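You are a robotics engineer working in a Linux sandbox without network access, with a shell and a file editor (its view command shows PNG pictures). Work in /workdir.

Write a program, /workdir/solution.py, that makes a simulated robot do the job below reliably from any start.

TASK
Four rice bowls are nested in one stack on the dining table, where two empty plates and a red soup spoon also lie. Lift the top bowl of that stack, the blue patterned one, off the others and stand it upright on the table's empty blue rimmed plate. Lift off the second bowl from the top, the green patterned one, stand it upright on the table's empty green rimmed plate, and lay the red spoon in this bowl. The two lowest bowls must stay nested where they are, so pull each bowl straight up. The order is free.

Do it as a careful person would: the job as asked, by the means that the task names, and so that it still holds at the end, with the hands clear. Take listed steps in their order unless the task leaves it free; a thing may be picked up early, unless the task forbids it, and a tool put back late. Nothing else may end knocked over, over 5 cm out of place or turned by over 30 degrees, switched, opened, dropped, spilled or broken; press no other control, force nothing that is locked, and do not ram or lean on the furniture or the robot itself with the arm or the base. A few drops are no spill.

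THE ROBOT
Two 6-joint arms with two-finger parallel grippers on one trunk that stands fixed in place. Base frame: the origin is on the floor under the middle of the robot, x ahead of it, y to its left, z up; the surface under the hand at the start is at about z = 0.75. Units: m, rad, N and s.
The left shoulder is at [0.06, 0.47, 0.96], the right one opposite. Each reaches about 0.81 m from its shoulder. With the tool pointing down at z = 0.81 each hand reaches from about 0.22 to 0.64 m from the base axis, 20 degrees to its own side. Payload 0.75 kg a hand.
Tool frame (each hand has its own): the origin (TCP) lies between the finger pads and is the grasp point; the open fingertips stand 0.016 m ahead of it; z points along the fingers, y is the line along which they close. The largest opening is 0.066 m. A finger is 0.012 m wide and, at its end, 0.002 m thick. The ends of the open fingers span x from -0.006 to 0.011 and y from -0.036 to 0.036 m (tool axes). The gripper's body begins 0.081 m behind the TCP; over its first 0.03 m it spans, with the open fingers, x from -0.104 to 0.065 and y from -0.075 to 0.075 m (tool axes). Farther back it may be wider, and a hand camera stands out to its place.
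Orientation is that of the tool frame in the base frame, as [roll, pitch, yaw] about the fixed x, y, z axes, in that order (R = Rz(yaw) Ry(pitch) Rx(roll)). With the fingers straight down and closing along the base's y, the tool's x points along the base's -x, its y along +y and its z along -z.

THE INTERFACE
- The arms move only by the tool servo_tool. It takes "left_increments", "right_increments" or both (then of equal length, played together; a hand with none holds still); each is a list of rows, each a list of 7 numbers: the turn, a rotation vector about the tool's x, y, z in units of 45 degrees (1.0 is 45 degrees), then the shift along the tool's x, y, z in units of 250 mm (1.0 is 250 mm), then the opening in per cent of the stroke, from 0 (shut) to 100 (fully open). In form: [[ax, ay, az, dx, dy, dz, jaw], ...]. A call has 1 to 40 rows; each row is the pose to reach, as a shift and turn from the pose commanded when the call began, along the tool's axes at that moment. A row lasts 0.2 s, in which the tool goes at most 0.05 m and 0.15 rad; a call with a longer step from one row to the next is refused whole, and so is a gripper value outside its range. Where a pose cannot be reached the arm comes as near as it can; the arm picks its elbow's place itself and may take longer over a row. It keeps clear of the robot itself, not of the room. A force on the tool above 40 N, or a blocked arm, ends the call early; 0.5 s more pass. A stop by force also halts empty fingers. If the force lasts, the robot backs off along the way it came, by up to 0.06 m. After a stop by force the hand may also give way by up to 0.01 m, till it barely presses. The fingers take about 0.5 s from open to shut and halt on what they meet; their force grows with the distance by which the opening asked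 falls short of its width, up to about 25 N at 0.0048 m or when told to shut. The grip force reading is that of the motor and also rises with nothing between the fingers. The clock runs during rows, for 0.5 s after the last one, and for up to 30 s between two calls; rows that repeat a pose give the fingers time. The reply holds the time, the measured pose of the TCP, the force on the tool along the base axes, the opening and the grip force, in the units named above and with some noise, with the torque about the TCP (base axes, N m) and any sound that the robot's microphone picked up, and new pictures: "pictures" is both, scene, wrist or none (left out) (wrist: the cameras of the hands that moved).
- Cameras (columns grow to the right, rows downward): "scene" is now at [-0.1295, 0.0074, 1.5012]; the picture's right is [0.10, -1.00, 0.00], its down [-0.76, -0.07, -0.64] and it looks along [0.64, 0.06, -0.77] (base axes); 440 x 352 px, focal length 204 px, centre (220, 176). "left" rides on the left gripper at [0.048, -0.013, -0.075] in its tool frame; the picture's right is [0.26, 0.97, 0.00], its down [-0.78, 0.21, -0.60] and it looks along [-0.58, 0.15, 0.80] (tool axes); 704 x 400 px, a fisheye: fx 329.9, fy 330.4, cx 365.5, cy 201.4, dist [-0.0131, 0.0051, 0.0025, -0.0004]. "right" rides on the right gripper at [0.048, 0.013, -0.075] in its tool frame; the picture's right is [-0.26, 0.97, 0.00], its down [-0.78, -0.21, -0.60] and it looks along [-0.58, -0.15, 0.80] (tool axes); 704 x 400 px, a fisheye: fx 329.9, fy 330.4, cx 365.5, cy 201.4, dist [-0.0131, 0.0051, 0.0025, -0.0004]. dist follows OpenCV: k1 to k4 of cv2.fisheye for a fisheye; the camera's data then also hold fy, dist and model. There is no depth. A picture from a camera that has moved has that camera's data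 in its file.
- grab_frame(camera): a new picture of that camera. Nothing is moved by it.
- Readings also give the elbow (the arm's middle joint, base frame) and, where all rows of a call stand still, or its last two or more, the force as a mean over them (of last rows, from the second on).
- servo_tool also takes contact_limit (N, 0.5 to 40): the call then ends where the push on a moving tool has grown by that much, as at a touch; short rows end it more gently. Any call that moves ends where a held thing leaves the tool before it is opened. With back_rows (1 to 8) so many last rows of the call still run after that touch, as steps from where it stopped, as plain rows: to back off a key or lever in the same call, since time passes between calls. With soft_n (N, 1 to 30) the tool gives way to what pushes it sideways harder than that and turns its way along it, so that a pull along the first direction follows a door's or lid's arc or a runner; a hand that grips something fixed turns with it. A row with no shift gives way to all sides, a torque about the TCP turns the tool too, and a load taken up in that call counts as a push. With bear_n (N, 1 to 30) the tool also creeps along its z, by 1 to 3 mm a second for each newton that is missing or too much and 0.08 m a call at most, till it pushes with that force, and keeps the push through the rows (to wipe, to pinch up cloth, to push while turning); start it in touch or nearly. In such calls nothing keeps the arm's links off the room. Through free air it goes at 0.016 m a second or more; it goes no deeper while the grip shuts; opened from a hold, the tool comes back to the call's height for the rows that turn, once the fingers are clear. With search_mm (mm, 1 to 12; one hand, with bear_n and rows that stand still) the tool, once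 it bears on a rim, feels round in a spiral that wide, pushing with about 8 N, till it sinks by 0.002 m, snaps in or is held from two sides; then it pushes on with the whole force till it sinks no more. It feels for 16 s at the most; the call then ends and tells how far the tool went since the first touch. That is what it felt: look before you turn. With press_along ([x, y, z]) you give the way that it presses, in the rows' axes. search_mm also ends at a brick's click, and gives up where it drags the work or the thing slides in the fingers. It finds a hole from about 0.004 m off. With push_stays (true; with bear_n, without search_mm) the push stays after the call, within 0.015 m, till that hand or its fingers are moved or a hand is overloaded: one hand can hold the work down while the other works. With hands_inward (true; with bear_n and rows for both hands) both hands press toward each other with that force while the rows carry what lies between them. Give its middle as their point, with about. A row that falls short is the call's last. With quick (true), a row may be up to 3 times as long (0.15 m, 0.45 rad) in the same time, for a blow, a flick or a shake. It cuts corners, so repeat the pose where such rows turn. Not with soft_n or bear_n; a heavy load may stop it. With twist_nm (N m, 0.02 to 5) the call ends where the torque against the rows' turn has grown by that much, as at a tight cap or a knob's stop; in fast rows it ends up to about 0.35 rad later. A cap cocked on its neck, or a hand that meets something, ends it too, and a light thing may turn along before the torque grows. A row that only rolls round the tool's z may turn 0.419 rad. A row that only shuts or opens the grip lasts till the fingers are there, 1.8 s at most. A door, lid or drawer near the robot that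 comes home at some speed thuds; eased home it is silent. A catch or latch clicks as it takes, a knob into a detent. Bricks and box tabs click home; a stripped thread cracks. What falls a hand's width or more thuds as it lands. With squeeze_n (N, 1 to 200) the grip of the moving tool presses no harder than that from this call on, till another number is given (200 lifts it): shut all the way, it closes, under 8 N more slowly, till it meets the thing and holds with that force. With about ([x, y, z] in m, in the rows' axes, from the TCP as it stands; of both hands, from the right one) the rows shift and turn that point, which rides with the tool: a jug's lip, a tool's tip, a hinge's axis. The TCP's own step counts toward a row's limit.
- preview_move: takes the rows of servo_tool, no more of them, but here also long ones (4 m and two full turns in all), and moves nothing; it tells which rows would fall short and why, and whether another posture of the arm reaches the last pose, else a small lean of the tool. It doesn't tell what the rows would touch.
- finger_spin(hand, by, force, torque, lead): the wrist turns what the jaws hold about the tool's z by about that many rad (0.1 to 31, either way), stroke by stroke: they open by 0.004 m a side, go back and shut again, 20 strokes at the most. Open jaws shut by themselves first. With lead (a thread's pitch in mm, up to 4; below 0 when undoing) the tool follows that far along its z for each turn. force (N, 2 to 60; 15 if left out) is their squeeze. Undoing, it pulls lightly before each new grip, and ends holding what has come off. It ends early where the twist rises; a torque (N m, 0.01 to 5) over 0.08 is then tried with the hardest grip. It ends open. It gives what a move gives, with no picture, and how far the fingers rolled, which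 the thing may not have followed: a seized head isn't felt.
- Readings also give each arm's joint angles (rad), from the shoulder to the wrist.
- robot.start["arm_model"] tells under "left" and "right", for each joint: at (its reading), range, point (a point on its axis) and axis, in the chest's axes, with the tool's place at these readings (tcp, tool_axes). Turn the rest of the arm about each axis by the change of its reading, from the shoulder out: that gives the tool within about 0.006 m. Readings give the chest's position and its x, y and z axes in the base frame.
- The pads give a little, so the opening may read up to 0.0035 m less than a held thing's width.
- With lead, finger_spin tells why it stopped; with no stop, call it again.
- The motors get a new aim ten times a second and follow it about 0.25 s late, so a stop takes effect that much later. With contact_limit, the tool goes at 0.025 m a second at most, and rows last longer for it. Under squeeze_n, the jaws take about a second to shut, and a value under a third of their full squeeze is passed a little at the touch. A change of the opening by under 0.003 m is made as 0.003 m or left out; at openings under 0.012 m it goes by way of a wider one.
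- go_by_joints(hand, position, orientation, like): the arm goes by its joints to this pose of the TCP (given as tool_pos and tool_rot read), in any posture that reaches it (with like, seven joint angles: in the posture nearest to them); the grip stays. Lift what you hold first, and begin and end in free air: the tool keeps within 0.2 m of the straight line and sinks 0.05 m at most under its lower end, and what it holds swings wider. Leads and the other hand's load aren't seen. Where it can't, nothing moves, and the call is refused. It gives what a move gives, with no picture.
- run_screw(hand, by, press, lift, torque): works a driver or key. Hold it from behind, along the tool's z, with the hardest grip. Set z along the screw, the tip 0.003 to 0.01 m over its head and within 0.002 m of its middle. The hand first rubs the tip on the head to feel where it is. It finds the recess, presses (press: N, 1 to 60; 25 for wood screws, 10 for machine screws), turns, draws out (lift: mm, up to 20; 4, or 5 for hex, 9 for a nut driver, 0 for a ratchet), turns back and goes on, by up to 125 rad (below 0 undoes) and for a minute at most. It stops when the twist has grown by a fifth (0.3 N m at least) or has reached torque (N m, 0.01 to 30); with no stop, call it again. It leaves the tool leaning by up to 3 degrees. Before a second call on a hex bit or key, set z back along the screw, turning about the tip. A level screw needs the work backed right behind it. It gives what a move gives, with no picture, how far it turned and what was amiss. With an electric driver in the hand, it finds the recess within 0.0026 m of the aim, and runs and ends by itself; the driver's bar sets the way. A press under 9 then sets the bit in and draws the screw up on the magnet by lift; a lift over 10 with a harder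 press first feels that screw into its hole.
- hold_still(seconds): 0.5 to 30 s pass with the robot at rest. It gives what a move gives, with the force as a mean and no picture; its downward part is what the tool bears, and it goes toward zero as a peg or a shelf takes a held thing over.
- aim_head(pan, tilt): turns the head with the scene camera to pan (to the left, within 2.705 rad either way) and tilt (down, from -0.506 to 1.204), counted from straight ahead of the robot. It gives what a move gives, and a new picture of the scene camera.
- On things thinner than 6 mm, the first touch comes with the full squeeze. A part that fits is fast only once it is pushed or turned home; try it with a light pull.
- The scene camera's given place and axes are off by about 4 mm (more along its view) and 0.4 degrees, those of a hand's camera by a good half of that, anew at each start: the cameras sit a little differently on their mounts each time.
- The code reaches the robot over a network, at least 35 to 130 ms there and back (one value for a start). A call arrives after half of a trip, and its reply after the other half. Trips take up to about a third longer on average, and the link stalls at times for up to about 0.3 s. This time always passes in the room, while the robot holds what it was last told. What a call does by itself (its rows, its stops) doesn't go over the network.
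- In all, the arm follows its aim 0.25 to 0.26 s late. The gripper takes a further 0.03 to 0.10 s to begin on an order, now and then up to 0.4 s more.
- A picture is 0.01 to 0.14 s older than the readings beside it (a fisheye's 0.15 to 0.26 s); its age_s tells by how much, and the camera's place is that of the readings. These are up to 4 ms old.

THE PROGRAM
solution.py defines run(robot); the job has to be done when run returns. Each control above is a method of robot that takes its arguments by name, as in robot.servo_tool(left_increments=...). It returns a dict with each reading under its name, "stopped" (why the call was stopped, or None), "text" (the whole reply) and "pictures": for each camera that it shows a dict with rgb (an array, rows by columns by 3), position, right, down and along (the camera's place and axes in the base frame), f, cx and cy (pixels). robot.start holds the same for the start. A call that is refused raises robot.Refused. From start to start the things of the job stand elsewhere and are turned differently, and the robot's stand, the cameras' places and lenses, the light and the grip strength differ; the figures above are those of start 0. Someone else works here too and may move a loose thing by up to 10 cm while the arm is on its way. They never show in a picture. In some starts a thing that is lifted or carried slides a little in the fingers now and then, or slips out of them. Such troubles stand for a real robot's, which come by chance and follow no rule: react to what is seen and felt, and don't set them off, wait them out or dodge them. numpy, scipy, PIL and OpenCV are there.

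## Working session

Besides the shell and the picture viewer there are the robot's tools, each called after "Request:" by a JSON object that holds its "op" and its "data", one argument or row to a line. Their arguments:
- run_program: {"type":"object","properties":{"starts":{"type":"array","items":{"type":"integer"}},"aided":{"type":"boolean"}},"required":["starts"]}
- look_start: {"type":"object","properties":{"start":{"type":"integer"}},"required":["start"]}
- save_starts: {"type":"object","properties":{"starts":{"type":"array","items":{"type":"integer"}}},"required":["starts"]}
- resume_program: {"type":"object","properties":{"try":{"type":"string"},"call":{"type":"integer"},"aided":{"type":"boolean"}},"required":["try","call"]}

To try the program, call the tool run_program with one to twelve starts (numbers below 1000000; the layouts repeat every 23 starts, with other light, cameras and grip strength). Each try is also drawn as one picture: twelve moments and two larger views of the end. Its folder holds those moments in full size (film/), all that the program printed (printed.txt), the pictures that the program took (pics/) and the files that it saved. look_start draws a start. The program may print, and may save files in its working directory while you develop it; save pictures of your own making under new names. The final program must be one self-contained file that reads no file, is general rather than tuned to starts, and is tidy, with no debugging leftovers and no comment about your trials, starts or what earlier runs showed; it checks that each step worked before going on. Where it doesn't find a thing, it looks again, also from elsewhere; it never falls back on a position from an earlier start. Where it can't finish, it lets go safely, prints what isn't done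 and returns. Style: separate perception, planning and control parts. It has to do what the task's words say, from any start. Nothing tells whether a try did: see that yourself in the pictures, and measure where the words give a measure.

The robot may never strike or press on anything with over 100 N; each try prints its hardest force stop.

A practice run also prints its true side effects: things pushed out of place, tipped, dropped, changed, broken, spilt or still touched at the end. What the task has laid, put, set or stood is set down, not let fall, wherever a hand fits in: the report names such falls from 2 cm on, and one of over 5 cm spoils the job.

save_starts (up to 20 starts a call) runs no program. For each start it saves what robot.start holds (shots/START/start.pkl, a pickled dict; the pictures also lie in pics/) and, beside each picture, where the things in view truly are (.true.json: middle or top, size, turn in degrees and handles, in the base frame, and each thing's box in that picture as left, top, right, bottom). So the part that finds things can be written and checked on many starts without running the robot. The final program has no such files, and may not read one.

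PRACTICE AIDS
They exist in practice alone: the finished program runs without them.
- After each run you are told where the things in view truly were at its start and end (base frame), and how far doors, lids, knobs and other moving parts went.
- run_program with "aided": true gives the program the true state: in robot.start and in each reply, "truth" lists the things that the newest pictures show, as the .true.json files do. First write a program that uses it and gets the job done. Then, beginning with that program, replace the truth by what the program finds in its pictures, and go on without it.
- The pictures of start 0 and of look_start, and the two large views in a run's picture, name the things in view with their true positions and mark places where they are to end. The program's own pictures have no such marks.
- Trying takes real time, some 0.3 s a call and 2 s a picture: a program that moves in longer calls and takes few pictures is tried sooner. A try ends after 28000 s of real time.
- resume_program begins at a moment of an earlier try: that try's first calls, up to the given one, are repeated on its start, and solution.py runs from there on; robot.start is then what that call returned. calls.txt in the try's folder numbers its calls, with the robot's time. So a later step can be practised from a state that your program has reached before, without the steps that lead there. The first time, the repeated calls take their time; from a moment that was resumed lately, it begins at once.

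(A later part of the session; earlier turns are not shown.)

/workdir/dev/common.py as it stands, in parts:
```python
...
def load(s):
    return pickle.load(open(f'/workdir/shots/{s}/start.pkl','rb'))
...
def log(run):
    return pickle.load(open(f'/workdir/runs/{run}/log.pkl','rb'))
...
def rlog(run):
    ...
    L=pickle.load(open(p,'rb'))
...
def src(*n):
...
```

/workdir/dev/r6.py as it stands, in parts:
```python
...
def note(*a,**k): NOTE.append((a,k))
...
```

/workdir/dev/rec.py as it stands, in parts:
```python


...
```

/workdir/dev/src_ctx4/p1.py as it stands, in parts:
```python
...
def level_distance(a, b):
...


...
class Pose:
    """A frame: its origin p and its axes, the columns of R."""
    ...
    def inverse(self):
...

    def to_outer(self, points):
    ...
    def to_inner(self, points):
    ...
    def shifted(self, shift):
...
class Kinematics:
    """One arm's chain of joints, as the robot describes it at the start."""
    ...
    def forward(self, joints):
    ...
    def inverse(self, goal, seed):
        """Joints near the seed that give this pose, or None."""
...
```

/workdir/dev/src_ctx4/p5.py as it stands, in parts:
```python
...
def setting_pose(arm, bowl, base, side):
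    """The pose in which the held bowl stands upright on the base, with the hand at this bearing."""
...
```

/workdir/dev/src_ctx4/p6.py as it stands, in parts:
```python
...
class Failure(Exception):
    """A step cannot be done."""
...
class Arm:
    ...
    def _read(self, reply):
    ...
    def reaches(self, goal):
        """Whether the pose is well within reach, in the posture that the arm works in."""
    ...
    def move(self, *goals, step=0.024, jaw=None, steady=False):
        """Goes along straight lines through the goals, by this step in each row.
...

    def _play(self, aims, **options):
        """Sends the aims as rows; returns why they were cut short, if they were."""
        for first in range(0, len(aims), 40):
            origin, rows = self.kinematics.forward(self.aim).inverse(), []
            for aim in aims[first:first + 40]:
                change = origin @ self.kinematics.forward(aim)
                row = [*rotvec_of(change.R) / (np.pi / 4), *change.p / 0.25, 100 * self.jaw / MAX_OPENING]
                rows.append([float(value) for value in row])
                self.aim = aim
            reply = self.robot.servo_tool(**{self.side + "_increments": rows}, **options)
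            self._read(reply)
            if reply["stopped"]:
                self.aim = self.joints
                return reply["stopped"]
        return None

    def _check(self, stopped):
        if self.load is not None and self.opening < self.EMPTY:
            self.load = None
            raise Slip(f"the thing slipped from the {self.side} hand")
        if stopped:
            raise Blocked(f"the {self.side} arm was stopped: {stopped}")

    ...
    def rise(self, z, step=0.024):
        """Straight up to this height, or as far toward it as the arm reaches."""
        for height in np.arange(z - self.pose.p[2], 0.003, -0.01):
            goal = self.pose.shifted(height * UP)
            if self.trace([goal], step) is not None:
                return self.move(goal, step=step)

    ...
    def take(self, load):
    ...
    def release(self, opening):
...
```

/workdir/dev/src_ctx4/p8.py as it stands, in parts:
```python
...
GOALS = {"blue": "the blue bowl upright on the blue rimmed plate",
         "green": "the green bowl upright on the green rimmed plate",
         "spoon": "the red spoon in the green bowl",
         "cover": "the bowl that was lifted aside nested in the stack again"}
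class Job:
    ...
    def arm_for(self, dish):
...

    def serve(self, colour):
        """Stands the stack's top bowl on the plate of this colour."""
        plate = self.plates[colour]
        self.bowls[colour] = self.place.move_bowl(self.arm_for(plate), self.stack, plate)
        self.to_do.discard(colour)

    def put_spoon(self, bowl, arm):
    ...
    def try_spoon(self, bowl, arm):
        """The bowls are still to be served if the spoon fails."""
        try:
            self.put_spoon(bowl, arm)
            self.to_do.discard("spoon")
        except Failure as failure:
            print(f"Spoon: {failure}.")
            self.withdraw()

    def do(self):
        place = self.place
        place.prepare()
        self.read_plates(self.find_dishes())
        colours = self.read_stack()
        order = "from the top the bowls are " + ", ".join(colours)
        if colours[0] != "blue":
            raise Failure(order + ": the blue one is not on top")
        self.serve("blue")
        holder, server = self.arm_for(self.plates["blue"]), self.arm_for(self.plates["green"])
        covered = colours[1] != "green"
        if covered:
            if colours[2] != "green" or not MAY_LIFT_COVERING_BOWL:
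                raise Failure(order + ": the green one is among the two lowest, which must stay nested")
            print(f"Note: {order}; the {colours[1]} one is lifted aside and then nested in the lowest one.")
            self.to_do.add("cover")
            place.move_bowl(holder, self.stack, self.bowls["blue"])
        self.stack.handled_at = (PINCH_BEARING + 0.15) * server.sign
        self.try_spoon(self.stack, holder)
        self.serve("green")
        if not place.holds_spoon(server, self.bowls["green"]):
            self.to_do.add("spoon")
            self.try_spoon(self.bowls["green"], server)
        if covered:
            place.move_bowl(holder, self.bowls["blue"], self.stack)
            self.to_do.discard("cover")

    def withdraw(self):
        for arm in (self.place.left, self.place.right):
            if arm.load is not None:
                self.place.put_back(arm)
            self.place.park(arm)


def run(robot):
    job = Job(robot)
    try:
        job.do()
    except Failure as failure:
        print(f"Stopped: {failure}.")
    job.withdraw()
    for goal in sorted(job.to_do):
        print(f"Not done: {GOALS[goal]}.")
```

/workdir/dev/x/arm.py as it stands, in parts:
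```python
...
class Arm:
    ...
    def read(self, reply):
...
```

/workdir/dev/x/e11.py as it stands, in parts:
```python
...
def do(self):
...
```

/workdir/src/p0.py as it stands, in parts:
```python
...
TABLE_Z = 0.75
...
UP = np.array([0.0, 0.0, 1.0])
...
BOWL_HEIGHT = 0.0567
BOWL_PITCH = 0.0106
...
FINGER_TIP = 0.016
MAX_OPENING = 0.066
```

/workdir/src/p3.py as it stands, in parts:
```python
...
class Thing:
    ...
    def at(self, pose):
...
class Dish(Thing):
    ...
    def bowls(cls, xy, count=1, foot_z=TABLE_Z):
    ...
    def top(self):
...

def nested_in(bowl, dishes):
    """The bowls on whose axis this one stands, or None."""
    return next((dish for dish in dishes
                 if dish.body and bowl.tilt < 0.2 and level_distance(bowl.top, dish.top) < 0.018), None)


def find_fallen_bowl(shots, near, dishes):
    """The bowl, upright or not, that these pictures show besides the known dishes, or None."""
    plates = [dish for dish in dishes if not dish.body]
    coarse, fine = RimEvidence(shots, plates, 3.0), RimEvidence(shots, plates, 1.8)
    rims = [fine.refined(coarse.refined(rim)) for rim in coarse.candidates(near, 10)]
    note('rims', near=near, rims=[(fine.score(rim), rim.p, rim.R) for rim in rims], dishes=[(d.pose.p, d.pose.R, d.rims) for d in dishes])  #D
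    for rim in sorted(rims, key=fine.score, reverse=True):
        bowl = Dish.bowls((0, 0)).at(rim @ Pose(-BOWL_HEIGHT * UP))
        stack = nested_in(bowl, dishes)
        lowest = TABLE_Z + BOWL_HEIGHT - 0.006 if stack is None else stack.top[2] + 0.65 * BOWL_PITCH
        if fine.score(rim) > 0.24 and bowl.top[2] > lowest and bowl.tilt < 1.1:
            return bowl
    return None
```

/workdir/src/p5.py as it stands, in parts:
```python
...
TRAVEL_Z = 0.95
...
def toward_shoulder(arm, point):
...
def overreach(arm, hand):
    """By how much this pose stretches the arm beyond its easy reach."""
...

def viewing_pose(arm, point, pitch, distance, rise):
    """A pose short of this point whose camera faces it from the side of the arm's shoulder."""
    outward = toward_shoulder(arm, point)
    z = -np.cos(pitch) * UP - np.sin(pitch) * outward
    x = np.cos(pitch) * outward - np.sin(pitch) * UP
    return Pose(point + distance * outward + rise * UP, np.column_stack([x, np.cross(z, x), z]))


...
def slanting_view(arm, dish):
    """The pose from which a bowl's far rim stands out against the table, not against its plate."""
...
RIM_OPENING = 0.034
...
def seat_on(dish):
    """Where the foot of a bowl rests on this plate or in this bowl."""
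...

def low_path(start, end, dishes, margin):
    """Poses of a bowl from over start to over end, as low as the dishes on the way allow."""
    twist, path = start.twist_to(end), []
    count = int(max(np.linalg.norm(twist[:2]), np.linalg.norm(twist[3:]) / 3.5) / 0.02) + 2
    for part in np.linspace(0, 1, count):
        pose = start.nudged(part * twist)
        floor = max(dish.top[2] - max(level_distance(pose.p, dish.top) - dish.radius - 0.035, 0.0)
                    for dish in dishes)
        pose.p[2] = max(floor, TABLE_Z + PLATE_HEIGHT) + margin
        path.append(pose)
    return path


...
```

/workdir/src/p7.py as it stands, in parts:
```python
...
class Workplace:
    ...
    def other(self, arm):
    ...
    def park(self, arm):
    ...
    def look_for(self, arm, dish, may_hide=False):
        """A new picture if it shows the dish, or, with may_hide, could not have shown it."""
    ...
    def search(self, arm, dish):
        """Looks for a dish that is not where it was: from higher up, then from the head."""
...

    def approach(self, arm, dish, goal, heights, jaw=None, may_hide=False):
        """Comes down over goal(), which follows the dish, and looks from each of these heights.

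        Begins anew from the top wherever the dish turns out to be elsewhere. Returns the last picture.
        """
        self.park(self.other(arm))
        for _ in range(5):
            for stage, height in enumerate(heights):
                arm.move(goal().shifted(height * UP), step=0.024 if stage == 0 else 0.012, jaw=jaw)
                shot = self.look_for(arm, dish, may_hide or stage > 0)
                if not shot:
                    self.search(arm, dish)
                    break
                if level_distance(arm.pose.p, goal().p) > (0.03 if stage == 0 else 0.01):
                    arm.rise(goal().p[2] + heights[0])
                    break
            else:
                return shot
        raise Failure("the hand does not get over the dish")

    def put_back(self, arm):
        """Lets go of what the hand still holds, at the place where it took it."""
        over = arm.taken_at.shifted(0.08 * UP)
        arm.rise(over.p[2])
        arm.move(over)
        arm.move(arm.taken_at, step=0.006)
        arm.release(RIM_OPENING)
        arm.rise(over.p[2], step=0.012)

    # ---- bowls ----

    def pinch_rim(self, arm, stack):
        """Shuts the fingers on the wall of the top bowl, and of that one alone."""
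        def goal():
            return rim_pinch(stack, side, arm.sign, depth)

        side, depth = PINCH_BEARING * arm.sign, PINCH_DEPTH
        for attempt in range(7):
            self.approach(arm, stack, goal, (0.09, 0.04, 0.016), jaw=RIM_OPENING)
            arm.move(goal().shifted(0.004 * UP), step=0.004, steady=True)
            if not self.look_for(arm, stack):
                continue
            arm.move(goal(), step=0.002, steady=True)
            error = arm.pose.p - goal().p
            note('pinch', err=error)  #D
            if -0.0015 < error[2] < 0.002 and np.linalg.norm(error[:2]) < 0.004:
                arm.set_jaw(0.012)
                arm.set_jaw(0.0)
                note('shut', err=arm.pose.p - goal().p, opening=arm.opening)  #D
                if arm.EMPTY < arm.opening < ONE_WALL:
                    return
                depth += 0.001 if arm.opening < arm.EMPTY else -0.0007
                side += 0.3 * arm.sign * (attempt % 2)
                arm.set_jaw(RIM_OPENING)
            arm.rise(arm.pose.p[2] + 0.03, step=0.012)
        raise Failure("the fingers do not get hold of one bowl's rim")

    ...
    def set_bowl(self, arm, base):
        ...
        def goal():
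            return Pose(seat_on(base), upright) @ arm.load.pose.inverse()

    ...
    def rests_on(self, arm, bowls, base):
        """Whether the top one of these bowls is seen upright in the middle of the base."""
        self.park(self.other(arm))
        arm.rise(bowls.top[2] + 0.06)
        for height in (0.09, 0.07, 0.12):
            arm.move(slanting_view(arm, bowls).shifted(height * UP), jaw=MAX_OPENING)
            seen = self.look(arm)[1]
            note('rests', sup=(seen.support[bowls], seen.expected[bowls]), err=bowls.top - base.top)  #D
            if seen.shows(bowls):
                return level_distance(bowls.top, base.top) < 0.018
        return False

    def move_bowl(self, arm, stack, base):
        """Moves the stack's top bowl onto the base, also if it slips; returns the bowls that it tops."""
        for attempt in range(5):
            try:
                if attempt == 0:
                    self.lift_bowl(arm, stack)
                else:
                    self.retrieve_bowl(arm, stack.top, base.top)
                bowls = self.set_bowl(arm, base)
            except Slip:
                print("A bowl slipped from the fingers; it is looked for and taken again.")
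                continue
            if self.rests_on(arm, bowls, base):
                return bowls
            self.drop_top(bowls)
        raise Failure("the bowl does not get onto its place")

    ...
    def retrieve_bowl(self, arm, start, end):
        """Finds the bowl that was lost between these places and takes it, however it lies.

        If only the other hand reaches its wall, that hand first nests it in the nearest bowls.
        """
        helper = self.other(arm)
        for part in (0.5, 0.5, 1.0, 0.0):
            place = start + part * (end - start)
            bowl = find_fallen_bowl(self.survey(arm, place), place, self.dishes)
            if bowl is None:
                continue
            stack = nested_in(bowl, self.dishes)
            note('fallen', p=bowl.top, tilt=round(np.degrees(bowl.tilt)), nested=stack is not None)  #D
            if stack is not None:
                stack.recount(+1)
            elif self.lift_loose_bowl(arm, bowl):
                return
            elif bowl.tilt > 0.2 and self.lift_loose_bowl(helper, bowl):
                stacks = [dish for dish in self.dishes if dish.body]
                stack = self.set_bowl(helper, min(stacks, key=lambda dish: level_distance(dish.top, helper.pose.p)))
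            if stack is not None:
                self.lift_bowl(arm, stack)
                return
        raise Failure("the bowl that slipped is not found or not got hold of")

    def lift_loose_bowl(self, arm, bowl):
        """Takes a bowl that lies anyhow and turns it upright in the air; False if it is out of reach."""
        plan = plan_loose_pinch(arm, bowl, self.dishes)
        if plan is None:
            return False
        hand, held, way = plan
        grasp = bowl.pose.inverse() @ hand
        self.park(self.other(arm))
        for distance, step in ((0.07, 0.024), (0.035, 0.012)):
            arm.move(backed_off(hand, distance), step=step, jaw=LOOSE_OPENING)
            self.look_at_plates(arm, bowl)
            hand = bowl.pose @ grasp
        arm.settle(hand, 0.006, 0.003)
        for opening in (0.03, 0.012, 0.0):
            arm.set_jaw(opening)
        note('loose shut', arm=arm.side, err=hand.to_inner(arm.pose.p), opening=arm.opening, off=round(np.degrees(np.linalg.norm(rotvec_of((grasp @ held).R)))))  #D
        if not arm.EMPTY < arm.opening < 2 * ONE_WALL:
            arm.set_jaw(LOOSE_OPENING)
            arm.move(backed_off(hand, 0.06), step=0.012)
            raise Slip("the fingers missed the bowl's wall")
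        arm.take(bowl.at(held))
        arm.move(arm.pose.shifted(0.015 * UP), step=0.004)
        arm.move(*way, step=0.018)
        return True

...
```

```bash
cd /workdir/dev && export OMP_NUM_THREADS=1 && cat > r9.py <<'EOF'
from common import *
import sys
src(0,1)
run=sys.argv[1]; L=rlog(run); K={s:Kinematics(L[0][2],s) for s in('left','right')}
for i,(n,k,r) in enumerate(L):
    if not int(sys.argv[2])<=i<=int(sys.argv[3]): continue
    if n=='servo_tool':
        s=list(k)[0].split('_')[0]; T=Pose(r[s+'_tool_pos'],Rotation.from_euler('xyz',r[s+'_tool_rot']).as_matrix())
        print(i,s[0],len(k[s+'_increments']),T.p*1e3,'reach %.0f'%(1e3*np.linalg.norm(T.to_outer(K[s].wrist)-K[s].shoulder)),'F %.0f'%np.linalg.norm(r[s+'_wrist_force']),'o %.1f'%(r[s+'_opening']*1e3))
    elif n=='note':
        if k[0]=='look': print('    look',r['d'][:3]*1e3,r['sup'][0],r['pos'][0]*1e3)
        elif k[0] in('pinch','shut','set'): print('   ',k[0],r['err']*1e3)
        elif k[0]=='search': print('    search')
EOF
python3 r9.py 030_24 56 135 | head -90
```

```text
57 r 16 [452.6   5.4 927.2] reach 590 F 32 o 33.5
    look [ 0.4  0.8 -4.9] (119, 121) [469.6  60.2 838.5]
60 r 5 [448.   -1.9 881.1] reach 573 F 31 o 33.5
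    look [-0.9  0.4  0.3] (104, 104) [469.5  60.4 838.5]
63 r 3 [449.7   0.4 859.2] reach 569 F 6 o 33.5
    look [0.3 0.1 1.1] (103, 104) [470.   60.6 838.5]
66 r 5 [450.9   0.9 845.9] reach 568 F 10 o 33.5
    look [-0.3 -0.3 -1. ] (91, 91) [470.4  60.9 838.5]
69 r 3 [449.9  -0.7 836.7] reach 569 F 21 o 33.5
    pinch [-1.3 -1.2 -5.8]
71 r 4 [450.9  -0.2 867.3] reach 574 F 9 o 33.5
72 r 4 [452.1   0.3 934.8] reach 588 F 10 o 33.5
    look [ 0.6  0.  -0.5] (118, 119) [469.9  60.2 838.5]
75 r 6 [449.    1.  885.2] reach 572 F 10 o 33.5
    look [-0.5  0.3  0.5] (111, 111) [470.1  60.3 838.5]
78 r 4 [449.9  -0.3 857.6] reach 571 F 10 o 33.5
    look [ 0.1 -0.2 -0.2] (93, 93) [470.3  60.8 838.5]
81 r 4 [451.1   0.2 846. ] reach 570 F 6 o 33.5
    look [-0.1  0.2 -0.1] (99, 100) [470.5  60.8 838.5]
84 r 3 [451.6  -0.1 839. ] reach 568 F 9 o 33.5
    pinch [ 0.3 -0.3 -3.8]
86 r 4 [451.4  -1.9 866.1] reach 571 F 10 o 33.5
87 r 4 [452.   -0.9 930.8] reach 588 F 26 o 33.5
    look [ 0.5 -0.1 -0.3] (116, 116) [470.2  60.3 838.5]
90 r 6 [451.    1.7 886.6] reach 576 F 12 o 33.5
    look [0.1 0.5 1.9] (110, 110) [470.1  60.2 838.5]
93 r 4 [449.9  -0.2 857.5] reach 570 F 5 o 33.5
    look [-0.4 -0.6 -1.4] (101, 101) [470.4  61.  838.5]
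96 r 4 [452.4   0.4 847.8] reach 569 F 10 o 33.5
    look [-0.1  0.1 -0.1] (99, 99) [470.4  60.8 838.5]
99 r 4 [449.8   0.  840.5] reach 568 F 10 o 33.5
    pinch [-1.2 -0.4 -2.3]
101 r 4 [449.8  -0.2 868.3] reach 575 F 10 o 33.5
102 r 4 [450.3   1.3 934.6] reach 587 F 12 o 33.5
    look [ 0.3 -0.1 -1.1] (117, 117) [470.   60.  838.5]
105 r 6 [451.2   0.9 885.5] reach 574 F 10 o 33.5
    look [-0.1  0.3  1.3] (107, 107) [470.2  60.3 838.5]
108 r 4 [450.6   0.6 858.6] reach 571 F 10 o 33.5
    look [-0.1  0.   0. ] (100, 100) [470.5  60.7 838.5]
111 r 5 [450.2  -0.8 846.1] reach 568 F 9 o 33.5
    look [-0.1  0.  -0.2] (99, 100) [470.5  60.8 838.5]
114 r 4 [449.7  -1.5 838.8] reach 568 F 9 o 33.5
    pinch [-1.5 -1.7 -4. ]
116 r 4 [450.4  -1.1 867.9] reach 573 F 10 o 33.5
117 r 4 [450.7  -0.4 926.3] reach 585 F 12 o 33.5
    look [ 0.3 -0.1 -0.1] (117, 119) [470.2  60.2 838.5]
120 r 5 [450.1   2.6 897.7] reach 575 F 11 o 33.5
    look [0.1 0.2 0.2] (112, 112) [470.4  60.4 838.5]
123 r 5 [451.3   0.4 856.9] reach 570 F 10 o 33.5
    look [-0.3  0.   0.1] (102, 102) [470.5  60.7 838.5]
126 r 4 [452.3   0.7 847.3] reach 569 F 9 o 33.5
    look [-0.  -0.2 -0.3] (100, 100) [470.5  60.9 838.5]
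129 r 4 [451.2  -0.4 841.7] reach 569 F 10 o 33.5
    pinch [ 0.2 -0.8 -1.1]
131 r 3 [451.1  -0.4 840.9] reach 569 F 5 o 11.7
132 r 3 [451.    0.4 841. ] reach 568 F 6 o 2.7
    shut [-0.  -0.  -1.7]
134 r 7 [448.9  -1.2 854.2] reach 572 F 11 o 2.7
```

```bash
cd /workdir/dev && export OMP_NUM_THREADS=1 && cat > g2.py <<'EOF'
from common import *
import sys,glob,os,pickle
src(0,1)
rows=[]
for p in sorted(glob.glob('/workdir/runs/0[2-9]*/log.pkl')):
    run=p.split('/')[-2]
    if int(run[:3])<int(sys.argv[1]): continue
    L=pickle.load(open(p,'rb')); K={s:Kinematics(L[0][2],s) for s in('left','right')}
    for i,(n,k,r) in enumerate(L):
        if n=='note' and k[0]=='pinch':
            J=[j for j in range(i) if L[j][0]=='servo_tool'][-2:]; s=list(L[J[1]][1])[0].split('_')[0]
            rr=L[J[1]][2]; T=Pose(rr[s+'_tool_pos'],Rotation.from_euler('xyz',rr[s+'_tool_rot']).as_matrix())
            cmd=(T.R@np.array(L[J[1]][1][s+'_increments'][-1][3:6]))[2]*250
            got=(rr[s+'_tool_pos'][2]-L[J[0]][2][s+'_tool_pos'][2])*1e3
            rows.append((1e3*np.linalg.norm(T.to_outer(K[s].wrist)-K[s].shoulder),cmd,got,r['err'][2]*1e3,np.hypot(*r['err'][:2])*1e3))
R=np.array(rows); print(len(R))
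for lo,hi in((0,480),(480,520),(520,545),(545,600)):
    m=(R[:,0]>=lo)&(R[:,0]<hi)
    if m.any(): print(lo,hi,m.sum(),'cmd',np.percentile(R[m,1],[5,50,95]),'got',np.percentile(R[m,2],[5,50,95]),'err z',np.percentile(R[m,3],[0,5,25,50,75,95,100]),'xy',np.percentile(R[m,4],[50,95]))
EOF
python3 g2.py 22
```

```text
111
0 480 30 cmd [-4.7 -3.5 -2.2] got [-5.6 -3.9 -2.6] err z [-1.9 -1.8 -0.7 -0.2  0.1  0.7  1.6] xy [0.6 2.1]
480 520 46 cmd [-5.7 -3.5 -1.8] got [-6.8 -4.9 -0.9] err z [-4.2 -2.5 -1.1 -0.5 -0.   1.2  2. ] xy [1.3 2.6]
520 545 20 cmd [-5.4 -4.  -1.9] got [-7.5 -5.  -0.3] err z [-4.1 -3.2 -2.5 -0.8  0.3  1.8  2. ] xy [1.1 2.2]
545 600 15 cmd [-6.4 -3.6 -0.9] got [-9.7 -5.6 -1. ] err z [-5.8 -5.5 -3.6 -2.3 -0.4  0.8  0.8] xy [1.3 2.2]
```

```bash
cd /workdir && export OMP_NUM_THREADS=1 && cat > dev/ed.py <<'EOF'
def sub(path, old, new):
    s=open(path).read(); assert s.count(old)==1,(path,old,s.count(old)); open(path,'w').write(s.replace(old,new))
def between(path, a, b, new):
    s=open(path).read(); i=s.index(a); j=s.index(b,i) if b else len(s); open(path,'w').write(s[:i]+new+s[j:])
EOF
python3 - <<'EOF'
exec(open('dev/ed.py').read())
# a stray bowl cannot lie inside known ones
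sub('src/p3.py','''        stack = nested_in(bowl, dishes)
        lowest = TABLE_Z + BOWL_HEIGHT - 0.006 if stack is None else stack.top[2] + 0.65 * BOWL_PITCH
''','''        under = [dish.top[2] for dish in dishes if dish.body and level_distance(dish.top, bowl.top) < 0.06]
        lowest = max(under) + 0.6 * BOWL_PITCH if under else TABLE_Z + BOWL_HEIGHT - 0.006
''')
s=open('src/p3.py').read(); a=s.index('def nested_in'); b=s.index('def find_fallen_bowl'); f=s[a:b]
open('src/p3.py','w').write(s[:a]+s[b:]+'\n\n'+f.rstrip()+'\n')

sub('src/p5.py','''def viewing_pose(''','''def eased(arm, hand):
    """A pose in free air, drawn toward the shoulder where it would stretch the arm far."""
    return hand.shifted(max(overreach(arm, hand) - 0.018, 0.0) * toward_shoulder(arm, hand.p))


def viewing_pose(''')
sub('src/p5.py','''def low_path(''','''def setting_pose(held, base, upright):
    """The hand's pose with the held bowl on the base; a deep pinch stays clear of the rim under it."""
    depth = BOWL_HEIGHT - held.to_inner([0.0, 0.0, FINGER_TIP])[2]
    short = 1.5 * max(depth - 0.008, 0.0) if base.body else 0.0
    return Pose(seat_on(base) + short * UP, upright) @ held.inverse()


def low_path(''')
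sub('src/p6.py','''        """Straight up to this height, or as far toward it as the arm reaches."""
        for height in np.arange(z - self.pose.p[2], 0.003, -0.01):
            goal = self.pose.shifted(height * UP)
''','''        """Up to this height, or as far toward it as the arm reaches."""
        for height in np.arange(z - self.pose.p[2], 0.003, -0.01):
            goal = eased(self, self.pose.shifted(height * UP))
''')
between('src/p7.py','    def approach(','    # ---- bowls','''    def approach(self, arm, dish, goal, heights, jaw=None, may_hide=False):
        """Comes down over goal(), which follows the dish, and looks from each of these heights.

        Begins anew from the top wherever the dish turns out to be elsewhere. Returns the last picture.
        """
        def waypoint(stage):
            pose = goal().shifted(heights[stage] * UP)
            return pose if stage else eased(arm, pose)

        self.park(self.other(arm))
        for _ in range(5):
            for stage in range(len(heights)):
                arm.move(waypoint(stage), step=0.012 if stage else 0.024, jaw=jaw)
                shot = self.look_for(arm, dish, may_hide or stage > 0)
                if not shot:
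                    self.search(arm, dish)
                    break
                if level_distance(arm.pose.p, waypoint(stage).p) > (0.01 if stage else 0.03):
                    arm.rise(waypoint(0).p[2])
                    break
            else:
                return shot
        raise Failure("the hand does not get over the dish")

    def let_go(self, arm):
        """Frees the hand; what it still holds goes back to the place where it was taken."""
        if arm.load is not None:
            over = eased(arm, arm.taken_at.shifted(0.08 * UP))
            arm.rise(over.p[2])
            arm.move(over)
            arm.move(arm.taken_at, step=0.006)
        if arm.jaw < RIM_OPENING:
            arm.release(RIM_OPENING)
        arm.rise(min(arm.pose.p[2] + 0.06, TRAVEL_Z), step=0.012)

    def withdraw(self):
        """Takes both hands away, empty, as far as that can be done."""
        for arm, step in itertools.product((self.left, self.right), (self.let_go, self.park)):
            try:
                step(arm)
            except Failure as failure:
                print(f"While withdrawing: {failure}.")

''')
sub('src/p7.py','''            arm.move(goal(), step=0.002, steady=True)
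            error = arm.pose.p - goal().p
            note('pinch', err=error)  #D
            if -0.0015 < error[2] < 0.002 and''','''            for _ in range(3):  # the joints stick and then slide on, so each step is aimed short
                arm.move(goal().shifted(0.3 * (arm.pose.p[2] - goal().p[2]) * UP), step=0.002, steady=True)
                error = arm.pose.p - goal().p
                if error[2] < 0.0015:
                    break
            note('pinch', err=error)  #D
            if -0.0025 < error[2] < 0.002 and''')
sub('src/p7.py','return Pose(seat_on(base), upright) @ arm.load.pose.inverse()','return setting_pose(arm.load.pose, base, upright)')
sub('src/p7.py','arm.move(slanting_view(arm, bowls).shifted(height * UP), jaw=MAX_OPENING)','arm.move(eased(arm, slanting_view(arm, bowls).shifted(height * UP)), jaw=MAX_OPENING)')
sub('src/p7.py','''        for attempt in range(5):
            try:''','''        for attempt in range(7):
            try:''')
sub('src/p7.py','self.retrieve_bowl(arm, stack.top, base.top)','self.retrieve_bowl(arm, stack.pose.p, base.pose.p)')
sub('src/p7.py','''            except Slip:
                print("A bowl slipped from the fingers; it is looked for and taken again.")
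''','''            except Slip as slip:
                print(f"Trouble: {slip}; the bowl is looked for and taken again.")
''')
sub('src/p7.py','for part in (0.5, 0.5, 1.0, 0.0):','for part in (0.5, 1.0, 0.0, 0.6):')
sub('src/p7.py','''        arm.take(bowl.at(held))
''','''        arm.take(bowl.at(held.shifted(-hand.to_inner(arm.pose.p) * [1.0, 0.0, 1.0])))
''')
sub('src/p6.py','''            reply = self.robot.servo_tool(**{self.side + "_increments": rows}, **options)
''','''            try:
                reply = self.robot.servo_tool(**{self.side + "_increments": rows})
            except self.robot.Refused as refusal:
                self.aim = sent
                raise Failure(f"the {self.side} arm refused a move: {refusal}") from refusal
''')
sub('src/p6.py','def _play(self, aims, **options):','def _play(self, aims):')
sub('src/p6.py','''            origin, rows = self.kinematics.forward(self.aim).inverse(), []
            for aim in aims[first:first + 40]:
''','''            origin, rows = self.kinematics.forward(self.aim).inverse(), []
            for aim in aims[first:first + 40]:
''')
s=open('src/p6.py').read()
s=s.replace('''                self.aim = aim
            try:''','''            try:''').replace('''                self.aim = sent
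''','').replace('''            self._read(reply)
            if reply["stopped"]:
                self.aim = self.joints
                return''','''            self._read(reply)
            self.aim = self.joints if reply["stopped"] else aim
            if reply["stopped"]:
                return''').replace('f"the thing slipped from the {self.side} hand"','f"the {self.side} hand lost its hold"')
open('src/p6.py','w').write(s)
between('src/p8.py','    def withdraw(self):',None,'''
def run(robot):
    job = Job(robot)
    try:
        job.do()
    except (Failure, robot.Refused) as failure:
        print(f"Stopped: {failure}.")
    job.place.withdraw()
    for goal in sorted(job.to_do):
        print(f"Not done: {GOALS[goal]}.")
''')
sub('src/p8.py','            self.withdraw()','            self.place.withdraw()')
sub('src/p8.py','''            except Slip:
                arm.rise(bowl.top[2] + 0.08)
''','''            except (Slip, Blocked) as trouble:
                print(f"Trouble: {trouble}; the spoon is looked for again.")
                place.let_go(arm)
                arm.rise(bowl.top[2] + 0.08)
''')
sub('src/p8.py','''    def serve(self, colour):
        """Stands the stack's top bowl on the plate of this colour."""
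        plate = self.plates[colour]
        self.bowls[colour] = self.place.move_bowl(self.arm_for(plate), self.stack, plate)
        self.to_do.discard(colour)
''','''    def serve(self, colour, stack):
        """Stands this stack's top bowl on the plate of this colour."""
        plate = self.plates[colour]
        self.to_do.add(colour)
        self.bowls[colour] = self.place.move_bowl(self.arm_for(plate), stack, plate)
        self.to_do.discard(colour)
''')
sub('src/p8.py','self.serve("blue")','self.serve("blue", self.stack)')
sub('src/p8.py','self.serve("green")','self.serve("green", self.stack)')
sub('src/p8.py','''            self.to_do.discard("cover")
''','''            self.to_do.discard("cover")
            if not place.rests_on(holder, self.bowls["blue"], self.plates["blue"]):
                self.serve("blue", self.bowls["blue"])
''')
EOF
sed -n '/def _play/,/def _check/p' src/p6.py; cd dev; python3 r6.py 029_{23,24,29} 030_{23,26,29} | cut -c1-150; cd ..; dev/mk.sh dev/x/e11.py
```

```text
    def _play(self, aims):
        """Sends the aims as rows; returns why they were cut short, if they were."""
        for first in range(0, len(aims), 40):
            origin, rows = self.kinematics.forward(self.aim).inverse(), []
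            for aim in aims[first:first + 40]:
                change = origin @ self.kinematics.forward(aim)
                row = [*rotvec_of(change.R) / (np.pi / 4), *change.p / 0.25, 100 * self.jaw / MAX_OPENING]
                rows.append([float(value) for value in row])
            try:
                reply = self.robot.servo_tool(**{self.side + "_increments": rows})
            except self.robot.Refused as refusal:
                raise Failure(f"the {self.side} arm refused a move: {refusal}") from refusal
            self._read(reply)
            self.aim = self.joints if reply["stopped"] else aim
            if reply["stopped"]:
                return reply["stopped"]
        return None

    def _check(self, stopped):
029_23 54 5 blu err [0, -1, 0] tilt 1/0 :: 0.55 [423,8,796]/9 | 0.47 [397,-173,784]/1 | 0.16 [410,-154,787]/49 | 0.11 [388,-157,794]/55
029_23 161 5 blu err [-1, 4, -3] tilt 49/50 :: 0.57 [419,12,796]/6 | 0.28 [401,205,789]/49 | 0.14 [368,12,831]/59 | 0.14 [383,209,782]/36
029_24 54 5 blu err [-1, 1, 0] tilt 49/49 :: 0.37 [462,45,832]/49 | 0.27 [463,42,822]/47 | 0.23 [453,45,793]/31 | 0.11 [304,72,802]/47
029_24 74 5 blu err [0, 0, -1] tilt 49/49 :: 0.41 [463,44,831]/49 | 0.23 [452,36,787]/37 | 0.23 [469,40,797]/31 | 0.15 [497,31,788]/53
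029_24 94 5 NONE :: 0.22 [463,47,828]/48 | 0.19 [472,43,797]/28 | 0.19 [501,57,788]/50 | 0.19 [471,55,806]/16
029_24 133 6 NONE :: 0.18 [464,42,830]/47 | 0.11 [446,24,804]/58 | 0.11 [472,32,813]/30 | 0.11 [654,48,836]/48
029_29 54 5 blu err [0, 1, -1] tilt 19/17 :: 0.58 [420,53,819]/19 | 0.24 [422,55,811]/60 | 0.21 [448,80,786]/48 | 0.15 [378,100,804]/60
029_29 74 5 blu err [0, 1, -1] tilt 19/17 :: 0.59 [420,53,819]/19 | 0.23 [449,79,784]/47 | 0.21 [397,72,784]/34 | 0.11 [304,122,792]/59
029_29 94 5 blu err [2, 3, -3] tilt 18/17 :: 0.44 [422,55,817]/18 | 0.19 [449,73,784]/45 | 0.19 [397,75,783]/35 | 0.18 [404,78,785]/32
029_29 133 6 blu err [-2, 2, -1] tilt 16/17 :: 0.30 [418,54,819]/16 | 0.14 [445,38,800]/47 | 0.13 [423,87,784]/22 | 0.11 [378,84,821]/47
030_23 70 5 blu err [0, 0, 0] tilt 1/0 :: 0.54 [420,10,800]/2 | 0.49 [392,-161,784]/1 | 0.18 [403,-146,786]/45 | 0.15 [388,-50,800]/64
030_23 193 5 blu err [0, 2, 0] tilt 56/55 :: 0.61 [420,12,801]/1 | 0.27 [412,195,791]/56 | 0.10 [387,187,786]/57 | 0.09 [269,237,794]/57
030_23 229 5 blu err [0, 3, 2] tilt 53/52 :: 0.63 [420,12,800]/0 | 0.36 [398,208,793]/53 | 0.12 [377,191,790]/53 | 0.12 [367,11,831]/61
030_23 265 5 blu err [0, 1, -1] tilt 56/55 :: 0.65 [420,12,801]/0 | 0.43 [393,195,790]/56 | 0.14 [404,217,776]/60 | 0.09 [413,198,791]/48
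030_23 373 5 blu err [5, 2, 1] tilt 17/17 :: 0.56 [421,10,797]/7 | 0.42 [392,-128,790]/17 | 0.27 [425,1,794]/65 | 0.09 [416,-25,806]/59
030_23 480 5 blu err [-1, 2, -2] tilt 53/55 :: 0.52 [420,12,793]/8 | 0.26 [417,173,789]/53 | 0.12 [369,11,814]/60 | 0.12 [358,10,833]/61
030_26 55 5 blu err [1, -1, 1] tilt 1/0 :: 0.56 [370,5,799]/4 | 0.47 [365,-145,785]/1 | 0.15 [351,-130,803]/38 | 0.12 [357,-152,786]/56
030_26 163 5 NONE :: 0.63 [371,7,800]/2 | 0.22 [329,171,793]/52 | 0.14 [239,255,780]/50 | 0.13 [252,173,793]/52
030_26 183 5 blu err [-1, -4, 3] tilt 52/50 :: 0.63 [370,7,801]/1 | 0.42 [381,17,784]/22 | 0.25 [329,171,794]/52 | 0.22 [329,171,785]/48
030_26 205 5 blu err [-2, -5, 5] tilt 52/50 :: 0.39 [328,170,796]/52 | 0.38 [372,6,800]/1 | 0.26 [329,169,790]/48 | 0.11 [203,341,794]/59
030_26 312 5 blu err [0, -1, 1] tilt 0/0 :: 0.64 [366,7,811]/0 | 0.09 [352,-131,797]/48 | 0.09 [350,-141,788]/46 | 0.08 [362,-141,783]/40
030_26 453 5 blu err [0, 3, -2] tilt 47/49 :: 0.30 [358,25,830]/47 | 0.25 [364,24,785]/23 | 0.25 [362,22,800]/24 | 0.24 [360,20,813]/54
030_29 55 5 blu err [0, 0, -3] tilt 4/0 :: 0.64 [419,58,807]/4 | 0.14 [304,118,800]/61 | 0.13 [264,121,822]/58 | 0.13 [415,77,825]/58
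030_29 97 5 blu err [0, 1, -2] tilt 51/50 :: 0.47 [411,41,830]/51 | 0.30 [411,40,803]/27 | 0.29 [405,41,792]/27 | 0.11 [393,50,843]/26
1779 solution.py
```

```bash
cd /workdir; ls; ls dev dev/x src; wc -l src/*.py; cat dev/mk.sh
```

```text
__pycache__
dev
pics
runs
shots
solution.py
src
start0
dev:
a1.py
a2.py
a3.py
a4.py
a5.py
a6.py
a7.py
a8.py
a9.py
b1.py
b10.py
b11.py
b12.py
b13.py
b14.py
b15.py
b2.py
b3.py
b4.py
b5.py
b6.py
b7.py
b8.py
b9.py
build.sh
carry.py
common.py
e1.py
e2.py
e3.py
e4.py
ed.py
f1.py
fing.py
fing2.py
fing3.py
fm_left.png
fm_right.png
g1.py
g2.py
geo.py
kin.py
lib0.py
mk.sh
pic.py
r1.py
r2.py
r3.py
r4.py
r5.py
r6.py
r7.py
r8.py
r9.py
rec.py
sc0.png
sc1.png
show.py
sp.py
src_ctx3
src_ctx4
v.png
w0.png
w1.png
x

dev/x:
arm.py
e10.py
e11.py
e5.py
e6.py
e7.py
e8.py
e9.py
p3b.py
t.py

src:
p0.py
p1.py
p2.py
p3.py
p4.py
p5.py
p6.py
p7.py
p8.py
   29 src/p0.py
  151 src/p1.py
  128 src/p2.py
  344 src/p3.py
  103 src/p4.py
  266 src/p5.py
  190 src/p6.py
  378 src/p7.py
  141 src/p8.py
 1730 total
#!/bin/bash
# usage: mk.sh [extra files]  -> development build with the recorder
cd /workdir; cat src/p?.py "$@" dev/rec.py > solution.py; python3 -m py_compile solution.py && wc -l solution.py
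```

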